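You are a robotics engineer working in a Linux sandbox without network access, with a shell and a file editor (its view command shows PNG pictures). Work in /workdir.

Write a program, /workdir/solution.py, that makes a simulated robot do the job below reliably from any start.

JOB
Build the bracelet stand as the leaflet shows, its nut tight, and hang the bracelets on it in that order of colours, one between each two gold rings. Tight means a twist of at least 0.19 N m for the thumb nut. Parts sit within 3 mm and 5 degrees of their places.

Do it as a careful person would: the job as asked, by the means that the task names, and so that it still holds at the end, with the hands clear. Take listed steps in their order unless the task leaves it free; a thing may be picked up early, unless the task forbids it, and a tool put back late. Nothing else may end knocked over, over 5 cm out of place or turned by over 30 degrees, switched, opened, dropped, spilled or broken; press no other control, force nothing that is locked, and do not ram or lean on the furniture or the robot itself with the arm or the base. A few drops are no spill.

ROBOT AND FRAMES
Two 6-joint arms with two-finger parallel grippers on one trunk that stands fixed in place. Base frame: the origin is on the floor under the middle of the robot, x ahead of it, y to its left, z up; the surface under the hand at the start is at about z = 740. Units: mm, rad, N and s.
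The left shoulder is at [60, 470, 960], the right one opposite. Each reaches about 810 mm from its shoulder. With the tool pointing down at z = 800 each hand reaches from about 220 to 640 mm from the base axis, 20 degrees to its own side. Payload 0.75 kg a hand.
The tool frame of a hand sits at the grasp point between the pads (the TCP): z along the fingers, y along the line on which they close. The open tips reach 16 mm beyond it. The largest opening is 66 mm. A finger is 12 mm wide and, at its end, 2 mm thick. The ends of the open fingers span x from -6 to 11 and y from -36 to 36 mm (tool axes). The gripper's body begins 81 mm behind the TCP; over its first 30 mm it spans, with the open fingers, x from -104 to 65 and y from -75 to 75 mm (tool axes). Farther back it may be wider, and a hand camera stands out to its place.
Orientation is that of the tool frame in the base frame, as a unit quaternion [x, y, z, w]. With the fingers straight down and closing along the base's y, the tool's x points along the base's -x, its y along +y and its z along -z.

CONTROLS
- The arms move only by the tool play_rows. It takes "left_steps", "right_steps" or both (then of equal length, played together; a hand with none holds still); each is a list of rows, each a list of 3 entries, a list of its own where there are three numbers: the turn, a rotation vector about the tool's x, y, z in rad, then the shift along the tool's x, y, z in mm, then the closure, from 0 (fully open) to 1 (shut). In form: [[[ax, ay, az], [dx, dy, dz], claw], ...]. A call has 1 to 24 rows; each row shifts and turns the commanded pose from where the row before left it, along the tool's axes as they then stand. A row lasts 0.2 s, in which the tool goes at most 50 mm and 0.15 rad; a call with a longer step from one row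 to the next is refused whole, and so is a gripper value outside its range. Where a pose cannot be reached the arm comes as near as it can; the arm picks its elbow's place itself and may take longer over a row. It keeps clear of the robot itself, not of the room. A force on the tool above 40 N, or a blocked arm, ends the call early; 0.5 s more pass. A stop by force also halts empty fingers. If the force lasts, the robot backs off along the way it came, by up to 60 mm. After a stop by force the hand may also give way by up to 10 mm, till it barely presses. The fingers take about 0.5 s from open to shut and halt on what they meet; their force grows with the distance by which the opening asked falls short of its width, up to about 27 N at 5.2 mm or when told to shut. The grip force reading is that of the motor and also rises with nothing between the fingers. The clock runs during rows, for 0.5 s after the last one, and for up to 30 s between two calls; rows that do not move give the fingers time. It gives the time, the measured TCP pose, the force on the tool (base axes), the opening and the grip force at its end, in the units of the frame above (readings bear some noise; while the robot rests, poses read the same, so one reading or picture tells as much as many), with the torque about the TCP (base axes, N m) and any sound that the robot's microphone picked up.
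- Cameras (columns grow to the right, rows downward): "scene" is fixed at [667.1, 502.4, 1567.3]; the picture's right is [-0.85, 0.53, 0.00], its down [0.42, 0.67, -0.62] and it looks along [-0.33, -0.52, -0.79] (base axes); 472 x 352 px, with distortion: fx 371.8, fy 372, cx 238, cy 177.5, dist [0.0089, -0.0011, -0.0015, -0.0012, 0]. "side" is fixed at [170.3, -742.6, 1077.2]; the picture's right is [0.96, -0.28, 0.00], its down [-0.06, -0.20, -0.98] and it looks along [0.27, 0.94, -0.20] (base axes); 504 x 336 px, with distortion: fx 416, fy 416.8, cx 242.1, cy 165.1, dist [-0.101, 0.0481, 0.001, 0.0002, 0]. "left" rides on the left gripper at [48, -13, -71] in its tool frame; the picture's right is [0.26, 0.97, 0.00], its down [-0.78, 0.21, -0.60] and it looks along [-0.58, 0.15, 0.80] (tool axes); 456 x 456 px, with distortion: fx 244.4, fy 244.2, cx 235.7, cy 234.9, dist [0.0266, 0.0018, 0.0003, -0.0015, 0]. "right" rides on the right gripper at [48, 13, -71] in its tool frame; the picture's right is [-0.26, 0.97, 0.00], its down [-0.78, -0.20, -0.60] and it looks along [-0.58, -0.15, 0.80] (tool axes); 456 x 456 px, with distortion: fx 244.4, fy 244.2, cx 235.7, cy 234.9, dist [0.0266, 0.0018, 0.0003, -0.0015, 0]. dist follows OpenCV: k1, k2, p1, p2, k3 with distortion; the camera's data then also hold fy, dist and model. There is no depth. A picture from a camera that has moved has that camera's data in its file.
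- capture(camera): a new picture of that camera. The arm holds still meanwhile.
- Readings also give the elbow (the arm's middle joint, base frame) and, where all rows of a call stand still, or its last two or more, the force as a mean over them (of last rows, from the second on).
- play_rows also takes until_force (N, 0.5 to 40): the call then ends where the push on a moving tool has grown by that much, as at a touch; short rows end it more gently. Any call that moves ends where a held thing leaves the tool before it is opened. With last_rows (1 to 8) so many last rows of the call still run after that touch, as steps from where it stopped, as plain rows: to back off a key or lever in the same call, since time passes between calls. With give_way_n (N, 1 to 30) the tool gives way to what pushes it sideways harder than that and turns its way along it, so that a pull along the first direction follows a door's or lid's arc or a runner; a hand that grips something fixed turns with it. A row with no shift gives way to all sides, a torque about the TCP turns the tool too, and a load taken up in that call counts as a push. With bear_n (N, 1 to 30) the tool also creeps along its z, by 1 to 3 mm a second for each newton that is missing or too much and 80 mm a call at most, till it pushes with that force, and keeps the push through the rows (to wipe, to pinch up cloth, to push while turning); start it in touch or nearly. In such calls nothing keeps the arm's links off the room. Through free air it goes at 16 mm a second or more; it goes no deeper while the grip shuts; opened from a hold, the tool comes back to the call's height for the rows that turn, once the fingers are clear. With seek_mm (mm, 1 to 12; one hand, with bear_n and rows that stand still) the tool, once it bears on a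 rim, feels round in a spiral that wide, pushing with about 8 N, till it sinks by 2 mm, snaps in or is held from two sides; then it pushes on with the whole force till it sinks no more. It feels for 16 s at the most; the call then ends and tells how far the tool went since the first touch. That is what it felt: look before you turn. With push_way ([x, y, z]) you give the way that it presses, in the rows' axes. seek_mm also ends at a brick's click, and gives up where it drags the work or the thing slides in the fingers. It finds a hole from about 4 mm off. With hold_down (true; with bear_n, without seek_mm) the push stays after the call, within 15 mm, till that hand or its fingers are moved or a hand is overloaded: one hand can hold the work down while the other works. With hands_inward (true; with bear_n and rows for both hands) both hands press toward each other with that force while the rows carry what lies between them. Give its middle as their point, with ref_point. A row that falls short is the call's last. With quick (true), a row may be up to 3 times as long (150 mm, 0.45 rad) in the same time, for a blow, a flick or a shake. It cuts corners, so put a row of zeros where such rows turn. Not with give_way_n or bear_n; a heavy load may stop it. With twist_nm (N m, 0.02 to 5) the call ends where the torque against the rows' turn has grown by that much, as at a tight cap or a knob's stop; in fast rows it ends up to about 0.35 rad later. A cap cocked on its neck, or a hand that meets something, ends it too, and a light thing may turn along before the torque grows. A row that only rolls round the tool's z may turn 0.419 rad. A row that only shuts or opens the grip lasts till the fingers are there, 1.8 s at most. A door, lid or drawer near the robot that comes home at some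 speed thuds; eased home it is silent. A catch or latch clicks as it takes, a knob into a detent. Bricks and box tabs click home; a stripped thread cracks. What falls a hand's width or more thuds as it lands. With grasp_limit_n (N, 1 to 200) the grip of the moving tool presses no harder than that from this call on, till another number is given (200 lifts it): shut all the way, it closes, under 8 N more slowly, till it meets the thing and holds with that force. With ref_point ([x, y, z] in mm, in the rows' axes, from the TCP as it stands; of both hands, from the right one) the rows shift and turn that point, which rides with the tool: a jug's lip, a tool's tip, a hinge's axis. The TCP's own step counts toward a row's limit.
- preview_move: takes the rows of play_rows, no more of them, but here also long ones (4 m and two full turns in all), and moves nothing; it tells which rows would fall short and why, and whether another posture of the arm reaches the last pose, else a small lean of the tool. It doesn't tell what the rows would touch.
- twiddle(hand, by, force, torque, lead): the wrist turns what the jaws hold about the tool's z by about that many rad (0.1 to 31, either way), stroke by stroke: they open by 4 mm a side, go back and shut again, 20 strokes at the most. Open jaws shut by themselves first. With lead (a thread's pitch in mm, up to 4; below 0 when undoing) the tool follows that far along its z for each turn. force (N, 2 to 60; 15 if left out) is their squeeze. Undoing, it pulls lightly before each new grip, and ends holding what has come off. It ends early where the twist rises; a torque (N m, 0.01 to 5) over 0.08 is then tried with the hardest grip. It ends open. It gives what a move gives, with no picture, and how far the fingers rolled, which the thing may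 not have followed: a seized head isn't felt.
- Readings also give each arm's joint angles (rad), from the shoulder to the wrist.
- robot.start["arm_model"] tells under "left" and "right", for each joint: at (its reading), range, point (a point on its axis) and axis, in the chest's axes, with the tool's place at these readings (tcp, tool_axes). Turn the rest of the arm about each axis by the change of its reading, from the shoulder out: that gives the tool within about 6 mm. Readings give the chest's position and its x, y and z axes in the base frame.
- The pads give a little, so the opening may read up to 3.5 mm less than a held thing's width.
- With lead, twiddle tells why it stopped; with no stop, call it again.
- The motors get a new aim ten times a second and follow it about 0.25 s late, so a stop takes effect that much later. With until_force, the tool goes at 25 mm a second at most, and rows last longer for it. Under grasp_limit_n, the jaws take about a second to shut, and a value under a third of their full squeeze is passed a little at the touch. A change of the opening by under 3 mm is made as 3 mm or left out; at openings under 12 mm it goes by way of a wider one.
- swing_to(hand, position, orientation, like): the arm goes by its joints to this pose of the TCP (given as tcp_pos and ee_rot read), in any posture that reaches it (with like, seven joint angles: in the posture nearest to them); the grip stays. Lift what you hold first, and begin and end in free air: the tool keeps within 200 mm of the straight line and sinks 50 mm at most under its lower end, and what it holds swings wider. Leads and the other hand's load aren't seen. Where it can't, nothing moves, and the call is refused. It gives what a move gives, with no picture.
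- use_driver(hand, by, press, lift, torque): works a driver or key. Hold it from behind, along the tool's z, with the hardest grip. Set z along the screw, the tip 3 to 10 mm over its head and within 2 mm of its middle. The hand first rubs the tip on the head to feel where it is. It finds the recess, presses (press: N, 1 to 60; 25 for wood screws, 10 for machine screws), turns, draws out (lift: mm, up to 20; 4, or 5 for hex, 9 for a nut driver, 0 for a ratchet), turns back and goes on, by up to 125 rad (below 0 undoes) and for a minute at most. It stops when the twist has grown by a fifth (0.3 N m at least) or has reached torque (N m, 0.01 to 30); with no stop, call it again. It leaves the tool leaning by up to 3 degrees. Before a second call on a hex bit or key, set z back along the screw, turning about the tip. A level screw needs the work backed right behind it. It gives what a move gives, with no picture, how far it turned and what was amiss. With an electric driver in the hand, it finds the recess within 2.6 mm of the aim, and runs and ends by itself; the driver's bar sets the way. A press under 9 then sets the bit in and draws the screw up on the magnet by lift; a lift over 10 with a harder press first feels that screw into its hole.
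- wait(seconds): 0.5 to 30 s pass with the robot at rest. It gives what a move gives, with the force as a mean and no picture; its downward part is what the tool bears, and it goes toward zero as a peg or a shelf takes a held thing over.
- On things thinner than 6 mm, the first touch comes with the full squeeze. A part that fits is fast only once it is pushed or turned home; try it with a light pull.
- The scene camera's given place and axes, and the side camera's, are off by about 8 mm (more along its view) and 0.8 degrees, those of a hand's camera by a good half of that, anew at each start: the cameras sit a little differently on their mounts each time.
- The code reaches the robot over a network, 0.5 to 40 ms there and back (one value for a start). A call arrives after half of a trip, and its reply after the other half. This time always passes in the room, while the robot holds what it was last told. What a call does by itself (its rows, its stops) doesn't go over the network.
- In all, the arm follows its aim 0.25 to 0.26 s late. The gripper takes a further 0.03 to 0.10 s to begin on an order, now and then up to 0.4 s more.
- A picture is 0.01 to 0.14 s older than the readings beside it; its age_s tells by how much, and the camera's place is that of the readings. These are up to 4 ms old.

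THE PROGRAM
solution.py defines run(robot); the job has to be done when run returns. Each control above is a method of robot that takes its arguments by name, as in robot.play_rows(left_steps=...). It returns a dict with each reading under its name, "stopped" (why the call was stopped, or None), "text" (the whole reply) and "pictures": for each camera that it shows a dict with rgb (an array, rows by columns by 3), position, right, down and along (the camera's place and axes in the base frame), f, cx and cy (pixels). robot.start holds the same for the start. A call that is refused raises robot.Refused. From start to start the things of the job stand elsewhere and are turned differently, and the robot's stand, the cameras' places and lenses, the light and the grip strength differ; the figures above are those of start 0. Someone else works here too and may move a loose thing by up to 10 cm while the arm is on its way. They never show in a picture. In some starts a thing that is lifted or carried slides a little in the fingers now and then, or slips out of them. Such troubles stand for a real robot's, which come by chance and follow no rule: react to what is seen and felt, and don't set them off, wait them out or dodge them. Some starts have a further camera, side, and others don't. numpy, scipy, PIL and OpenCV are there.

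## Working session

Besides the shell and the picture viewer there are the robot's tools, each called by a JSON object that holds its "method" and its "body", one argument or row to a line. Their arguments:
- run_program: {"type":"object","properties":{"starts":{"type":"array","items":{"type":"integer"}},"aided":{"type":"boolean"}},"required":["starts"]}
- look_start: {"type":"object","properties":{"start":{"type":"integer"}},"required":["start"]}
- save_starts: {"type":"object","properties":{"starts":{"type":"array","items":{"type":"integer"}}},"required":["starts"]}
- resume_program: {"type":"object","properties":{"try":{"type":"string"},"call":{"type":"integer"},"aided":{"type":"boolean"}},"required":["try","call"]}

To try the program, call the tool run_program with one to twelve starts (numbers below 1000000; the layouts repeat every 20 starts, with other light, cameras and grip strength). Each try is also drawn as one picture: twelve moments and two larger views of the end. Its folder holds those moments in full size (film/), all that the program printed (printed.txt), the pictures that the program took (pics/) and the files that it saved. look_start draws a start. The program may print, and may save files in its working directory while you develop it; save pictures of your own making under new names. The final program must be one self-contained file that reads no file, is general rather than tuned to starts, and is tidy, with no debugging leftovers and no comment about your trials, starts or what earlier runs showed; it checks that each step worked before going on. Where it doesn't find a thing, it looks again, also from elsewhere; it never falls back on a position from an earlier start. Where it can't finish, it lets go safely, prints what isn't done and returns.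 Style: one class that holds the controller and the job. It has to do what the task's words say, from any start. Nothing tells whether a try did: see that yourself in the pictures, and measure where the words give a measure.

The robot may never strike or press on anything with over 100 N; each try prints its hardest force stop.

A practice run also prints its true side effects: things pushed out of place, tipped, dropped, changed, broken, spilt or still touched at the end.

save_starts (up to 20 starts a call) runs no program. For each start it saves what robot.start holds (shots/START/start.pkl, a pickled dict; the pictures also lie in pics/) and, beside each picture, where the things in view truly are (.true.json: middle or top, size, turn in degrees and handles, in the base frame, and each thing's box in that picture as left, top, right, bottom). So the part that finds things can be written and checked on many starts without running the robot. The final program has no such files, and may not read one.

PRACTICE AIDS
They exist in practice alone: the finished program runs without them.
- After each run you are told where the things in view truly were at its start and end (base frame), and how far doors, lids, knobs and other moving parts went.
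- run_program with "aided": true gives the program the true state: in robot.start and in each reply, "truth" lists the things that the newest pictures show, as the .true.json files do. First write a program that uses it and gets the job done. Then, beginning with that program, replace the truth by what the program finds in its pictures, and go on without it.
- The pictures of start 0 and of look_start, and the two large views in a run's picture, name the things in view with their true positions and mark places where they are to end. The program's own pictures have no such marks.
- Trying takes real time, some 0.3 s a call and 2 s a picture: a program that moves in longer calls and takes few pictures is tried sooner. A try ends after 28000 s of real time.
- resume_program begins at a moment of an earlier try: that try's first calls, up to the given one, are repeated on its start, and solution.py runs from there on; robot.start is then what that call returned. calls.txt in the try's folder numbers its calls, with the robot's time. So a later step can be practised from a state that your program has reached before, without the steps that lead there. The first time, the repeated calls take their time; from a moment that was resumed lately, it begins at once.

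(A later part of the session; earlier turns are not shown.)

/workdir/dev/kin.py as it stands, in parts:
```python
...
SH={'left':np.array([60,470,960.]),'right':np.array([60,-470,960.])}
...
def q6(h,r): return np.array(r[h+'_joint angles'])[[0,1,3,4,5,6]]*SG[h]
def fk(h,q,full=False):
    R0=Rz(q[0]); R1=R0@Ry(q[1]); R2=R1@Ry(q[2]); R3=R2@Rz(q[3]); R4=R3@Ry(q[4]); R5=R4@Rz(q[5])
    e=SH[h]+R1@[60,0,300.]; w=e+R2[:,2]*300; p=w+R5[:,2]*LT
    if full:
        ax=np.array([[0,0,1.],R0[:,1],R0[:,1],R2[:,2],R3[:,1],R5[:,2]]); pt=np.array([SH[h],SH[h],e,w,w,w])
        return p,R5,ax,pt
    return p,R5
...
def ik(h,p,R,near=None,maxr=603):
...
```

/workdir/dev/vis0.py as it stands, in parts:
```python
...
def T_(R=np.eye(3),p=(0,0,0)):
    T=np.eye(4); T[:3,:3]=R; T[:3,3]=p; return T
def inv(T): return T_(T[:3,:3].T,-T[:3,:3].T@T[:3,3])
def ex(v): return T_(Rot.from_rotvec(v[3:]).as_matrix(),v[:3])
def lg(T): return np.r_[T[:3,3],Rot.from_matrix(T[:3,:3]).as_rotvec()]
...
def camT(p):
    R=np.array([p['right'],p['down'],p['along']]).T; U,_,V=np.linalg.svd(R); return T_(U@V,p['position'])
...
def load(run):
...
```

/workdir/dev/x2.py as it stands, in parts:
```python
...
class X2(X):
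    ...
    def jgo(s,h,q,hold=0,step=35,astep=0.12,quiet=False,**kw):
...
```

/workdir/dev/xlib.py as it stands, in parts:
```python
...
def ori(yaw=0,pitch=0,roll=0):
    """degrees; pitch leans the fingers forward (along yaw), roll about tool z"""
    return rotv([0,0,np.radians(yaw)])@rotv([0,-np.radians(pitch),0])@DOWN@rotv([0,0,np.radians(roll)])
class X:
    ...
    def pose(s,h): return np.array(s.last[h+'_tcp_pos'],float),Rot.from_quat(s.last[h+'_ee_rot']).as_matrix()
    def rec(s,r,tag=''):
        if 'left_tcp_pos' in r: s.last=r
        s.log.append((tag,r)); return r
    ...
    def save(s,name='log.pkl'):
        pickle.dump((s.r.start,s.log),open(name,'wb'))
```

```bash
cd /workdir/dev && cat > t5.py <<'E'
from fit0 import *
from scipy.optimize import least_squares
np.set_printoptions(linewidth=200,suppress=True)
D,P=pickle.load(open('ba.pkl','rb'))
def gravity(h,q):
    p,R,ax,pt=fk(h,q,True); e,w=pt[2],pt[3]
    ms=[(0.8,SH[h]+(e-SH[h])*.7,1),(0.75,e+(w-e)*.55,2),(0.95,w+R@[-12,0,75.],5)]
    return np.array([sum(np.dot(ax[j],np.cross(c-pt[j],[0,0,-9.81*m])) for m,c,k in ms if k>=j) for j in range(6)])/1000
NOM={h:T_(Rot.from_matrix(np.array([[s*.256,-.776,-.576],[.9666,s*.2055,s*.153],[0,-.596,.803]])).as_matrix(),[47.8,-13.2*s,-70.8]) for h,s in(('left',1),('right',-1))}
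for run in ('004_start3','004_start6'):
  for h in('left','right'):
    Q=[p for p in P if p['run']==run and p['h']==h and p['q']>.42 and p['n']>100]
    for p in Q:
        Tt=camT(p)@inv(NOM[h]); p['qq']=ik(h,p['read'][h+'_tcp_pos'],Tt[:3,:3],q6(h,p['read']),606); p['g']=gravity(h,p['qq']); p['Tw']=p['B']@p['T']
        p['dir']=np.sign(p['read']['qc']-p['read']['q_from'])
        C=np.linalg.inv(p['H']+np.diag(1/np.array([20,20,20,.1,.1,.1])**2))*4+np.diag(np.array([.3,.3,.3,.001,.001,.001])**2); p['L']=np.linalg.cholesky(np.linalg.inv(C)).T
    def pred(x,p,mode):
        dq=x[:6].copy()
        if mode>=1: dq+=x[12:18]*p['g']
        if mode>=2: dq+=x[18:24]*np.tanh(p['g']/.05)
        if mode>=3: dq+=x[24:30]*p['dir']
        pp,R=fk(h,p['qq']+dq); return T_(R,pp)@ex(x[6:12])@NOM[h]
    for mode in (0,1,2,3):
        sg=np.r_[[.05]*6,4,4,4,.02,.02,.02,[.05]*18]
        f=lambda x:np.r_[np.concatenate([p['L']@lg(inv(p['Tw'])@pred(x,p,mode)) for p in Q]),x/sg]
        s=least_squares(f,np.zeros(30),loss='soft_l1',x_scale=sg); x=s.x
        r=np.array([lg(inv(pred(x,p,mode)@inv(NOM[h]))@p['Tw']@inv(NOM[h])) for p in Q])*[1,1,1,57.3,57.3,57.3]
        print(run,h,len(Q),'mode',mode,'cost',round(s.cost),'mad',np.round(np.median(abs(r),0)*1.5,2),'off',np.round(x[:6]*57.3,1),'X',np.round(x[6:9],1),np.round(x[9:12]*57.3,1),'c',np.round(x[12:18]*57.3,2),'b',np.round(x[18:24]*57.3,2),'d',np.round(x[24:]*57.3,2))
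E
time python3 t5.py
```

```text
004_start3 left 29 mode 0 cost 129 mad [0.44 0.53 0.43 0.35 0.19 0.08] off [-0.7  0.1 -0.   1.8 -0.4 -0.2] X [-3.2 -1.6  1.4] [ 0.1 -0.3 -0. ] c [0. 0. 0. 0. 0. 0.] b [0. 0. 0. 0. 0. 0.] d [0. 0. 0. 0. 0. 0.]
004_start3 left 29 mode 1 cost 125 mad [0.42 0.69 0.45 0.36 0.17 0.08] off [-0.7 -0.1  0.6  1.7 -0.3 -0.1] X [-3.1 -1.7  1.4] [ 0.1 -0.3 -0. ] c [ 0.    0.03 -0.16 -0.13 -0.03 -0.14] b [0. 0. 0. 0. 0. 0.] d [0. 0. 0. 0. 0. 0.]
004_start3 left 29 mode 2 cost 125 mad [0.43 0.64 0.45 0.35 0.17 0.08] off [-0.7 -0.   0.3  1.7 -0.3 -0.1] X [-3.1 -1.7  1.3] [ 0.1 -0.3 -0. ] c [-0.    0.03 -0.16 -0.38 -0.03 -0.32] b [-0.   -0.03  0.28  0.03  0.    0.02] d [0. 0. 0. 0. 0. 0.]
004_start3 left 29 mode 3 cost 123 mad [0.41 0.71 0.46 0.33 0.19 0.08] off [-0.7 -0.1  0.3  1.7 -0.4 -0.1] X [-3.1 -1.7  1.4] [ 0.1 -0.3 -0. ] c [-0.    0.03 -0.16 -0.42 -0.07 -0.27] b [ 0.   -0.06  0.29  0.04  0.01  0.03] d [-0.01 -0.02 -0.02 -0.   -0.02  0.01]
004_start3 right 28 mode 0 cost 170 mad [0.77 0.7  0.42 0.18 0.23 0.06] off [ 1.   0.1  0.1 -2.7 -0.4  0.8] X [-6.6 -6.8  2.9] [0.4 0.2 0.1] c [0. 0. 0. 0. 0. 0.] b [0. 0. 0. 0. 0. 0.] d [0. 0. 0. 0. 0. 0.]
004_start3 right 28 mode 1 cost 161 mad [0.91 0.64 0.41 0.23 0.27 0.06] off [ 1.   0.2  0.5 -2.7 -0.3  0.8] X [-6.6 -6.8  2.3] [0.4 0.3 0.1] c [-0.   -0.   -0.15 -0.26 -0.1   1.01] b [0. 0. 0. 0. 0. 0.] d [0. 0. 0. 0. 0. 0.]
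004_start3 right 28 mode 2 cost 160 mad [0.91 0.62 0.41 0.22 0.27 0.05] off [ 1.   0.1  0.2 -2.7 -0.3  0.8] X [-6.6 -6.8  2.3] [0.4 0.3 0.1] c [-0.   -0.   -0.15 -0.2  -0.02 -0.16] b [ 0.    0.12  0.23 -0.01 -0.02  0.07] d [0. 0. 0. 0. 0. 0.]
004_start3 right 28 mode 3 cost 158 mad [0.89 0.51 0.37 0.22 0.26 0.06] off [ 1.   0.1  0.2 -2.7 -0.3  0.8] X [-6.6 -6.8  2.2] [0.4 0.3 0.1] c [ 0.    0.   -0.13 -0.26  0.01 -0.32] b [ 0.    0.13  0.19  0.   -0.03  0.08] d [-0.02 -0.    0.01  0.01  0.02 -0.01]
004_start6 left 30 mode 0 cost 201 mad [1.19 1.12 0.55 0.43 0.5  0.15] off [-0.8  0.4 -0.2  2.7  0.3 -0.2] X [-1.2 -0.2 -6.8] [-0.2 -0.  -0. ] c [0. 0. 0. 0. 0. 0.] b [0. 0. 0. 0. 0. 0.] d [0. 0. 0. 0. 0. 0.]
004_start6 left 30 mode 1 cost 183 mad [1.15 0.97 0.45 0.39 0.46 0.13] off [-0.8  0.3  0.7  2.7  0.5 -0.1] X [-1.1 -0.  -6.9] [-0.2 -0.  -0. ] c [ 0.    0.02 -0.3  -0.49 -0.01  1.23] b [0. 0. 0. 0. 0. 0.] d [0. 0. 0. 0. 0. 0.]
004_start6 left 30 mode 2 cost 182 mad [1.18 1.04 0.44 0.39 0.47 0.12] off [-0.8  0.2  0.4  2.7  0.5 -0.1] X [-1.1 -0.1 -6.9] [-0.2 -0.  -0. ] c [-0.    0.02 -0.32 -0.69 -0.15 -0.36] b [0.   0.17 0.39 0.03 0.04 0.12] d [0. 0. 0. 0. 0. 0.]
004_start6 left 30 mode 3 cost 172 mad [1.08 1.11 0.4  0.36 0.46 0.12] off [-0.8  0.1  0.3  2.7  0.5 -0.2] X [-1.1 -0.1 -6.9] [-0.2 -0.  -0. ] c [ 0.    0.03 -0.28 -0.53 -0.25 -0.42] b [0.   0.12 0.32 0.02 0.04 0.19] d [-0.01 -0.02  0.05  0.    0.02  0.03]
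004_start6 right 29 mode 0 cost 155 mad [1.22 0.79 0.55 0.43 0.39 0.1 ] off [-1.  -0.4  0.6  2.5  0.2 -1.3] X [-1.1  1.  -3.6] [ 0.3  0.2 -0.2] c [0. 0. 0. 0. 0. 0.] b [0. 0. 0. 0. 0. 0.] d [0. 0. 0. 0. 0. 0.]
004_start6 right 29 mode 1 cost 150 mad [1.1  0.66 0.45 0.33 0.37 0.12] off [-1.  -0.7  0.4  2.5  0.1 -1.3] X [-1.2  1.  -3.2] [ 0.3  0.2 -0.2] c [ 0.    0.02  0.06 -0.06  0.11  0.76] b [0. 0. 0. 0. 0. 0.] d [0. 0. 0. 0. 0. 0.]
004_start6 right 29 mode 2 cost 150 mad [1.15 0.84 0.46 0.34 0.37 0.1 ] off [-1.  -0.3  0.2  2.5  0.2 -1.3] X [-1.2  1.  -3.2] [ 0.3  0.2 -0.2] c [ 0.    0.02  0.08  0.09  0.25 -0.11] b [ 0.   -0.32  0.19 -0.04 -0.06  0.06] d [0. 0. 0. 0. 0. 0.]
004_start6 right 29 mode 3 cost 141 mad [0.91 0.8  0.45 0.3  0.42 0.08] off [-1.  -0.4  0.4  2.5  0.2 -1.3] X [-1.3  1.  -2.9] [ 0.3  0.2 -0.2] c [-0.    0.02 -0.02 -0.09  0.46 -0.18] b [-0.   -0.38  0.36  0.01 -0.06  0.07] d [ 0.04  0.   -0.01  0.02  0.03  0.01]
real	0m17.590s
user	0m17.632s
sys	0m0.108s
```

```bash
cd /workdir/dev && cat > t6.py <<'E'
exec(open('t5.py').read().split("for run in")[0])
for run,h in (('004_start6','left'),('004_start6','right'),('004_start3','right')):
    Q=[p for p in P if p['run']==run and p['h']==h and p['q']>.5 and p['n']>180]
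    for p in Q:
        Tt=camT(p)@inv(NOM[h]); p['qq']=ik(h,p['read'][h+'_tcp_pos'],Tt[:3,:3],q6(h,p['read']),606); p['g']=gravity(h,p['qq']); p['Tw']=p['B']@p['T']
        C=np.linalg.inv(p['H']+np.diag(1/np.array([20,20,20,.1,.1,.1])**2))*4+np.diag(np.array([.3,.3,.3,.001,.001,.001])**2); p['L']=np.linalg.cholesky(np.linalg.inv(C)).T; p['C']=C
    def pred(x,p):
        pp,R=fk(h,p['qq']+x[:6]); return T_(R,pp)@ex(x[6:12])@NOM[h]
    sg=np.r_[[.05]*6,4,4,4,.02,.02,.02]
    f=lambda x:np.r_[np.concatenate([p['L']@lg(inv(p['Tw'])@pred(x,p)) for p in Q]),x/sg]
    x=least_squares(f,np.zeros(12),loss='soft_l1',x_scale=sg).x
    print(run,h)
    for p in sorted(Q,key=lambda p:p['qq'][5]):
        X=ex(x[6:12])@NOM[h]; A=pred(x,p)@inv(X); Bt=p['Tw']@inv(X); r=lg(inv(A)@Bt)
        print('q',np.round(p['qq'],2),'res tool',np.round(r*[1,1,1,57.3,57.3,57.3],2),'g in tool',np.round(-A[2,:3],2),'g',np.round(p['g'][3:],2),'sd',np.round(np.sqrt(np.diag(p['C']))[3:]*57.3,2),int(p['open']))
E
python3 t6.py
```

```text
004_start6 left
q [-0.78  0.53  1.46  0.06  0.81 -2.7 ] res tool [ 0.99 -0.94  0.4  -0.27 -0.31 -0.09] g in tool [-0.26  0.22  0.94] g [-0.07  0.14 -0.02] sd [0.1  0.14 0.08] 65
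q [-0.9   0.26  1.93 -0.02  0.91 -2.51] res tool [-0.78  4.36  1.4   3.02  0.02  0.13] g in tool [-0.02  0.04  1.  ] g [-0.04 -0.06 -0.  ] sd [0.29 0.26 0.24] 65
q [-0.11  0.37  1.81 -0.74  0.79 -2.17] res tool [ 2.2   1.21  0.47  0.25 -0.49 -0.35] g in tool [-0.45 -0.27  0.85] g [ 0.24 -0.04  0.03] sd [0.14 0.13 0.08] 65
q [-0.8   0.11  2.05  0.02  0.72 -2.02] res tool [-0.35  0.13 -0.39 -0.26  0.05 -0.06] g in tool [-0.06  0.25  0.97] g [-0.09  0.14 -0.03] sd [0.12 0.14 0.09] 65
q [-0.62  0.54  1.4  -0.06  1.08 -1.69] res tool [ 1.78  0.54 -0.95  0.61 -0.56  0.08] g in tool [-0.02  0.12  0.99] g [-0.07  0.07 -0.01] sd [0.16 0.16 0.11] 66
q [-0.62  0.38  1.59  0.08  1.11 -1.45] res tool [ 3.32  0.48 -0.36  0.19 -1.29  0.17] g in tool [0.12 0.04 0.99] g [-0.15  0.06 -0.01] sd [0.3  0.19 0.11] 0
q [-1.07  0.55  1.39  0.21  1.16 -0.78] res tool [ 0.06  0.19  0.5  -0.1   0.27  0.14] g in tool [ 0.19 -0.15  0.97] g [-0.19  0.1   0.01] sd [0.09 0.08 0.07] 66
q [-0.59 -0.01  2.24  0.14  0.45 -0.05] res tool [ 0.38 -0.78 -0.31 -0.26 -0.06  0.07] g in tool [ 0.43 -0.13  0.89] g [-0.03  0.4   0.01] sd [0.14 0.09 0.09] 0
q [-0.68  0.63  1.26 -0.02  1.21  0.28] res tool [ 0.05 -1.04 -0.01 -0.73 -0.21 -0.05] g in tool [ 0.02 -0.03  1.  ] g [ 0.04  0.13 -0.  ] sd [0.17 0.14 0.1 ] 66
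q [-0.76  0.77  0.95 -0.02  1.31  0.38] res tool [-1.25  0.6  -0.3   0.25  0.26  0.1 ] g in tool [ 0.08 -0.06  0.99] g [0.05 0.18 0.  ] sd [0.13 0.12 0.08] 66
q [-0.52  0.51  1.54 -0.48  0.71  0.55] res tool [-1.62  0.98  0.13  0.22  0.48 -0.25] g in tool [0.46 0.16 0.87] g [ 0.2   0.29 -0.02] sd [0.25 0.17 0.09] 65
q [-0.62  0.11  2.    0.17  0.9   1.84] res tool [-0.26  0.88 -0.38  0.44  0.04  0.1 ] g in tool [-0.21 -0.06  0.98] g [0.01 0.06 0.01] sd [0.11 0.11 0.09] 66
q [-0.21  0.06  2.43 -1.53  0.55  2.14] res tool [-0.39 -0.06 -0.19 -0.2   0.54 -0.13] g in tool [ 0.71 -0.    0.71] g [ 0.26 -0.32 -0.  ] sd [0.1  0.08 0.09] 65
q [-0.73  0.22  1.87  0.14  0.84  2.18] res tool [ 0.24  0.25  0.15  0.26 -0.14 -0.  ] g in tool [-0.24 -0.07  0.97] g [0.01 0.08 0.01] sd [0.18 0.11 0.08] 65
004_start6 right
q [ 0.94  0.48  1.21 -0.2   0.98 -2.75] res tool [ 2.12  1.7   0.54  0.43 -0.52  0.27] g in tool [-0.47  0.01  0.88] g [0.09 0.22 0.  ] sd [0.18 0.16 0.1 ] 0
q [ 0.85  0.49  1.55 -0.1   0.92 -2.69] res tool [ 0.8   0.4   0.05 -0.13 -0.47 -0.1 ] g in tool [-0.18  0.03  0.98] g [0.01 0.03 0.  ] sd [0.17 0.14 0.1 ] 65
q [ 0.65  0.45  1.57 -0.08  0.84 -2.55] res tool [-0.35  1.3   1.56  0.56  0.29  0.43] g in tool [-0.25  0.12  0.96] g [-0.02  0.11 -0.01] sd [0.09 0.13 0.1 ] 66
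q [ 0.98  0.8   1.03 -0.22  0.87 -2.32] res tool [ 0.36  0.01  0.15  0.11 -0.31  0.08] g in tool [-0.41  0.18  0.9 ] g [ 0.04  0.22 -0.02] sd [0.13 0.12 0.11] 0
q [ 1.1   0.49  1.4  -0.09  1.01 -2.18] res tool [ 1.09  1.44 -0.81  0.18 -0.61  0.04] g in tool [-0.17  0.17  0.97] g [-0.04  0.11 -0.02] sd [0.27 0.16 0.13] 66
q [ 1.14  0.8   1.12 -0.74  0.77 -1.38] res tool [-0.05  0.   -0.15  0.16 -0.36 -0.03] g in tool [-0.55  0.37  0.75] g [ 0.22  0.2  -0.04] sd [0.12 0.12 0.08] 66
q [ 1.13  0.3   1.81 -0.97  0.65 -1.26] res tool [ 1.51 -0.14  0.02  0.25 -0.4  -0.02] g in tool [-0.63  0.29  0.72] g [ 0.23  0.08 -0.03] sd [0.15 0.12 0.09] 66
q [ 1.01  0.53  1.28 -1.06  1.22 -0.84] res tool [ 0.24 -0.5  -3.17  0.77  0.67  0.14] g in tool [-0.66  0.5   0.56] g [ 0.49 -0.   -0.06] sd [0.19 0.21 0.14] 65
q [ 1.01  0.84  0.81 -0.04  1.43 -0.14] res tool [ 0.47 -0.88  0.11 -0.24  0.18 -0.05] g in tool [0.06 0.01 1.  ] g [ 0.01  0.16 -0.01] sd [0.26 0.12 0.11] 0
q [0.84 0.59 1.41 0.28 0.61 0.01] res tool [-0.64 -0.51  0.18 -0.36  0.47  0.18] g in tool [ 0.46 -0.28  0.84] g [-0.08  0.43  0.03] sd [0.15 0.2  0.09] 66
q [ 0.81  0.53  1.34 -0.08  1.2   0.26] res tool [ 0.71 -3.46  1.35 -1.11 -0.54 -0.06] g in tool [0.07 0.02 1.  ] g [ 0.07  0.16 -0.01] sd [0.5  0.18 0.17] 0
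q [ 0.8   0.3   1.91 -0.08  0.52  0.43] res tool [-0.42  0.43 -0.45  0.31 -0.13 -0.1 ] g in tool [ 0.38 -0.13  0.92] g [0.05 0.37 0.01] sd [0.3  0.14 0.17] 0
q [ 1.08  0.75  1.23 -0.53  0.53  0.47] res tool [-0.09  0.39  0.08 -0.44  0.11  0.16] g in tool [0.63 0.17 0.76] g [ 0.17  0.41 -0.02] sd [0.2  0.14 0.1 ] 0
q [0.39 0.4  1.76 0.67 0.6  0.67] res tool [-1.15 -2.43  2.38 -1.03  0.27  0.2 ] g in tool [-0.17 -0.55  0.82] g [-0.12  0.23  0.06] sd [0.14 0.2  0.15] 0
q [ 1.06  0.74  1.07 -0.34  1.07  0.79] res tool [-0.52 -0.21 -0.22 -0.1   0.17 -0.04] g in tool [0.36 0.04 0.93] g [ 0.26  0.23 -0.01] sd [0.21 0.13 0.12] 66
q [ 1.2   0.74  1.09 -0.14  1.15  0.86] res tool [ 0.63 -0.85 -0.31 -0.05  0.08  0.  ] g in tool [ 0.18 -0.05  0.98] g [0.16 0.18 0.  ] sd [0.12 0.13 0.09] 66
q [ 1.06  0.84  1.01 -0.64  0.94  1.29] res tool [-0.19  0.09  0.09 -0.15  0.17 -0.04] g in tool [ 0.58 -0.07  0.81] g [0.39 0.18 0.01] sd [0.14 0.11 0.09] 66
q [ 0.9   0.5   1.77 -1.13  0.72  1.86] res tool [-1.12  0.24  0.94 -0.3   0.07 -0.03] g in tool [ 0.69 -0.02  0.73] g [ 0.37 -0.15  0.  ] sd [0.24 0.21 0.11] 66
q [ 1.11  0.74  1.05 -0.04  1.25  2.43] res tool [-1.3  -0.49 -0.86  0.15  0.21 -0.04] g in tool [-0.07 -0.07  1.  ] g [ 0.1  -0.01  0.01] sd [0.13 0.14 0.11] 65
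q [0.6  0.24 1.97 0.45 0.54 2.69] res tool [ 1.74  0.61 -0.64  0.09 -0.57  0.05] g in tool [-0.44  0.2   0.88] g [-0.12  0.13 -0.02] sd [0.21 0.13 0.09] 66
q [0.76 0.44 1.66 0.1  0.86 2.72] res tool [ 0.69  1.34 -0.4   0.33 -0.57 -0.02] g in tool [-0.21  0.04  0.98] g [-0.01  0.02 -0.  ] sd [0.18 0.16 0.11] 65
004_start3 right
q [ 0.68  0.27  1.91 -0.45  0.56 -2.6 ] res tool [ 1.1  -0.22 -0.72 -0.22 -0.49 -0.09] g in tool [-0.46 -0.17  0.87] g [0.12 0.13 0.02] sd [0.22 0.12 0.14] 0
q [ 0.84  0.22  1.99 -0.27  0.71 -2.15] res tool [-1.5   0.89  1.45  0.67  0.47  0.23] g in tool [-0.32  0.04  0.95] g [ 0.03  0.08 -0.01] sd [0.21 0.19 0.11] 66
q [ 0.84  0.39  1.81 -0.76  0.77 -1.93] res tool [-0.28 -0.15 -1.04 -0.46  0.44 -0.14] g in tool [-0.55 -0.2   0.81] g [ 0.23 -0.02  0.02] sd [0.11 0.1  0.09] 66
q [ 0.58  0.26  2.    0.84  0.44 -1.75] res tool [-0.45 -0.26  0.21 -0.08  0.11  0.03] g in tool [0.51 0.31 0.8 ] g [-0.24  0.12 -0.03] sd [0.08 0.09 0.1 ] 66
q [ 0.84  0.24  1.61 -0.6   1.03 -1.66] res tool [-2.6   1.91 -3.49  0.34  0.98  0.21] g in tool [-0.59  0.11  0.8 ] g [ 0.24  0.11 -0.01] sd [0.17 0.15 0.08] 65
q [ 0.98  0.31  1.9  -0.71  0.66  0.8 ] res tool [ 0.01  0.08 -0.01  0.07 -0.02 -0.06] g in tool [0.47 0.3  0.83] g [ 0.24  0.15 -0.03] sd [0.18 0.15 0.13] 0
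q [ 1.2   0.82  0.99 -0.16  1.16  1.04] res tool [-0.47  0.66  0.09  0.07 -0.02  0.02] g in tool [ 0.25 -0.04  0.97] g [0.19 0.17 0.01] sd [0.11 0.1  0.09] 66
q [0.6  0.32 1.93 1.27 0.44 1.36] res tool [ 0.72 -0.08  0.32 -0.09 -0.2   0.12] g in tool [-0.72 -0.12  0.68] g [-0.18 -0.02  0.01] sd [0.13 0.13 0.09] 0
q [0.82 0.78 1.06 0.1  0.71 1.79] res tool [-0.59  2.36  0.5   0.75  0.14  0.43] g in tool [-0.17 -0.53  0.83] g [0.06 0.36 0.06] sd [0.14 0.22 0.08] 66
q [ 0.92  0.39  1.74 -0.62  0.91  2.06] res tool [-0.01 -0.21 -0.01  0.15 -0.03 -0.02] g in tool [ 0.46 -0.24  0.85] g [ 0.35 -0.04  0.03] sd [0.2  0.18 0.1 ] 65
q [ 0.93  0.74  1.11 -0.15  0.9   2.39] res tool [ 0.6   0.76  0.27  0.08 -0.16  0.04] g in tool [-0.15 -0.39  0.91] g [0.16 0.19 0.04] sd [0.11 0.12 0.07] 65
q [ 0.77  0.32  2.2  -2.35  0.37  2.46] res tool [ 0.31  0.37 -0.43  0.29  0.09 -0.2 ] g in tool [0.79 0.12 0.6 ] g [ 0.11 -0.53 -0.01] sd [0.12 0.11 0.1 ] 0
q [0.73 0.43 1.58 0.1  0.93 2.6 ] res tool [-0.37 -1.42 -0.47 -0.53  0.38 -0.01] g in tool [-0.2  -0.06  0.98] g [-0.01  0.04  0.  ] sd [0.16 0.15 0.09] 65
q [0.71 0.42 1.61 0.05 0.99 2.88] res tool [ 1.37 -0.49 -0.15 -0.   -0.66 -0.01] g in tool [-0.12 -0.03  0.99] g [-0.   -0.03 -0.  ] sd [0.18 0.14 0.11] 65
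```

```bash
cd /workdir && cat > dev/e3.py <<'E'
def run(robot):
    x=X2(robot)
    def show(h,r,tag):
        q=q6(h,r); pm,Rm=x.pose(h)
        print(tag,'dq',np.round((q-x.qc[h])*1000).astype(int),'q-q0',np.round((q-q0)*1000).astype(int),'p-p0',np.round(pm-p0,1),'F',r[h+'_force'],r[h+'_moment'],'t',r['clock'])
    x.jgo('right',ik('right',[300,-330,1100],ori(0,10),x.qc['right']))
    h='left'
    q0=ik(h,[480,60,960],ori(-20,50),x.qc[h]); p0=fk(h,q0)[0]
    r=x.jgo(h,q0,quiet=True); show(h,r,'arrive')
    for i in range(3): r=x.rec(robot.wait(seconds=1)); show(h,r,'wait')
    for j in range(6):
        q=q0.copy()
        for d in [5]*4+[-5]*10+[5]*8+[-10]:
            q[j]+=d/1000*(1 if j<3 else 2); r=x.jgo(h,q,quiet=True); show(h,r,f'j{j} {(q[j]-q0[j])*1000:4.0f}')
    x.save()
E
cat dev/kin.py dev/xlib.py dev/x2.py dev/e3.py > solution.py
```

```text
(no output)
```

{"method": "run_program", "body": {
  "starts": [3]
}}

```text
start 3: the program ran to its end; ended at 109 s after 143 calls; force stops 0; side effects: none; picture: runs/005_start3/film.png
truly, at the start (base frame, mm): square post middle [538.0, -175.0, 846.0], turned -90.0 degrees; square sleeve middle [521.0, 312.0, 760.0], turned 178.0 degrees; velvet bar middle [330.0, 35.0, 780.0], turned -90.0 degrees; bead bracelet middle [427.0, 230.0, 792.0], turned -172.0 degrees; bead bracelet middle [427.0, -210.0, 792.0], turned -172.0 degrees; bead bracelet middle [427.0, -110.0, 792.0], turned -172.0 degrees; bead bracelet middle [427.0, 280.0, 792.0], turned -172.0 degrees; bead bracelet middle [427.0, 180.0, 792.0], turned -172.0 degrees; bead bracelet middle [427.0, -160.0, 792.0], turned -172.0 degrees; thumb nut middle [535.0, 260.0, 760.0], turned 90.0 degrees; bracelet board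 middle [435.0, 35.0, 761.0], turned -90.0 degrees; marble foot middle [495.0, 35.0, 765.0], turned -90.0 degrees; bracelet stand leaflet middle [712.0, -48.0, 873.0], turned -84.0 degrees
truly, at the end (base frame, mm): square post middle [538.0, -175.0, 846.0], turned -90.0 degrees; square sleeve middle [521.0, 312.0, 760.0], turned 178.0 degrees; velvet bar middle [330.0, 35.0, 780.0], turned -90.0 degrees; bead bracelet middle [427.0, 230.0, 792.0], turned -172.0 degrees; bead bracelet middle [427.0, -210.0, 792.0], turned -172.0 degrees; bead bracelet middle [427.0, -110.0, 792.0], turned -172.0 degrees; bead bracelet middle [427.0, 280.0, 792.0], turned -172.0 degrees; bead bracelet middle [427.0, 180.0, 792.0], turned -172.0 degrees; bead bracelet middle [427.0, -160.0, 792.0], turned -172.0 degrees; thumb nut middle [535.0, 260.0, 760.0], turned 90.0 degrees; marble foot middle [495.0, 35.0, 765.0], turned -90.0 degrees; bracelet board middle [435.0, 35.0, 761.0], turned -90.0 degrees; bracelet stand leaflet middle [712.0, -48.0, 873.0], turned -84.0 degrees
  5  2] q-q0 [ 0  5 -1 -1  5 32] p-p0 [ 0.   0.7 -2.4] F [-1.4, 1.2, -0.5] [-0.04, -0.03, -0.03] t 95.8
j5   20 dq [  0   5  -1 -11   3  12] q-q0 [  0   5  -1 -11   3  32] p-p0 [-0.7  0.7 -3.3] F [-1.6, 2.5, -0.5] [0.12, 0.0, 0.11] t 96.5
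j5   10 dq [  0   5  -5 -18   5  22] q-q0 [  0   5  -5 -18   5  32] p-p0 [-1.   0.4 -3.1] F [-3.0, 3.8, -2.0] [-0.07, -0.07, -0.11] t 97.2
j5    0 dq [  0   5  -5 -11   5  11] q-q0 [  0   5  -5 -11   5  11] p-p0 [-0.4  0.2 -2. ] F [-0.1, 0.3, -0.3] [0.03, 0.05, 0.08] t 98.0
j5  -10 dq [  0   5  -5 -13   5  16] q-q0 [  0   5  -5 -13   5   6] p-p0 [-0.5  0.2 -2.2] F [-1.3, 2.7, -1.2] [-0.02, -0.1, -0.09] t 98.7
j5  -20 dq [ 0  5 -5 -1  3 -4] q-q0 [  0   5  -5  -1   3 -24] p-p0 [ 0.5  0.3 -1.5] F [1.6, -0.8, 1.0] [0.06, 0.07, 0.12] t 99.4
j5  -30 dq [ 0  5 -5  5  3 -1] q-q0 [  0   5  -5   5   3 -31] p-p0 [ 0.9  0.3 -1.1] F [1.5, -1.1, 0.2] [-0.01, 0.1, 0.05] t 100.1
j5  -40 dq [  0   5  -5 -15   3  18] q-q0 [  0   5  -5 -15   3 -22] p-p0 [-0.5  0.3 -2.7] F [-0.8, 0.8, 0.0] [0.11, -0.03, 0.05] t 100.8
j5  -50 dq [ 0  5 -5 -1  1  0] q-q0 [  0   5  -5  -1   1 -50] p-p0 [ 0.4 -0.2 -1.4] F [2.7, -2.8, 1.0] [0.04, 0.06, 0.14] t 101.5
j5  -60 dq [ 0  5 -5 -2 -6  1] q-q0 [  0   5  -5  -2  -6 -59] p-p0 [ 0.1 -1.2 -1.1] F [0.8, -1.1, -0.6] [0.04, -0.04, 0.01] t 102.4
j5  -50 dq [ 0  5 -5 -2 -2 -5] q-q0 [  0   5  -5  -2  -2 -55] p-p0 [ 0.2 -0.8 -1.2] F [0.3, -0.2, -0.6] [-0.07, -0.06, -0.09] t 103.1
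j5  -40 dq [ 0  5 -5 -1  0 -5] q-q0 [  0   5  -5  -1   0 -45] p-p0 [ 0.4 -0.5 -1.2] F [0.8, -1.2, 0.6] [-0.06, 0.0, -0.04] t 104.0
j5  -30 dq [ 0  5 -5 -1  3 -3] q-q0 [  0   5  -5  -1   3 -33] p-p0 [ 0.4  0.2 -1.3] F [0.7, -0.3, 0.1] [0.0, -0.03, 0.02] t 104.7
j5  -20 dq [ 0  5 -5 -8  1  1] q-q0 [  0   5  -5  -8   1 -19] p-p0 [ 0.   0.  -1.8] F [1.4, -3.0, 0.3] [0.04, 0.1, 0.12] t 105.4
j5  -10 dq [  0   5  -5 -11   1   9] q-q0 [  0   5  -5 -11   1  -1] p-p0 [-0.3 -0.3 -2.1] F [-0.8, 1.4, 0.6] [-0.1, 0.02, -0.09] t 106.2
j5    0 dq [  0   5  -5 -13   1  14] q-q0 [  0   5  -5 -13   1  14] p-p0 [-0.5 -0.2 -2.3] F [-0.8, 0.9, -0.6] [0.0, -0.06, -0.06] t 107.0
j5   10 dq [ 0  5 -5 -9  1  6] q-q0 [ 0  5 -5 -9  1 16] p-p0 [-0.2 -0.1 -2.1] F [-0.1, 0.2, -0.1] [-0.11, 0.04, -0.04] t 107.7
j5   20 dq [ 0  5 -5 -9  1  1] q-q0 [ 0  5 -5 -9  1 21] p-p0 [-0.2 -0.2 -2. ] F [-0.1, -1.8, 0.1] [0.12, 0.08, 0.14] t 108.4
j5    0 dq [  0   5  -5 -11   3  14] q-q0 [  0   5  -5 -11   3  14] p-p0 [-0.3  0.1 -2.3] F [-1.5, 1.2, -1.0] [0.01, -0.08, -0.07] t 109.1
```

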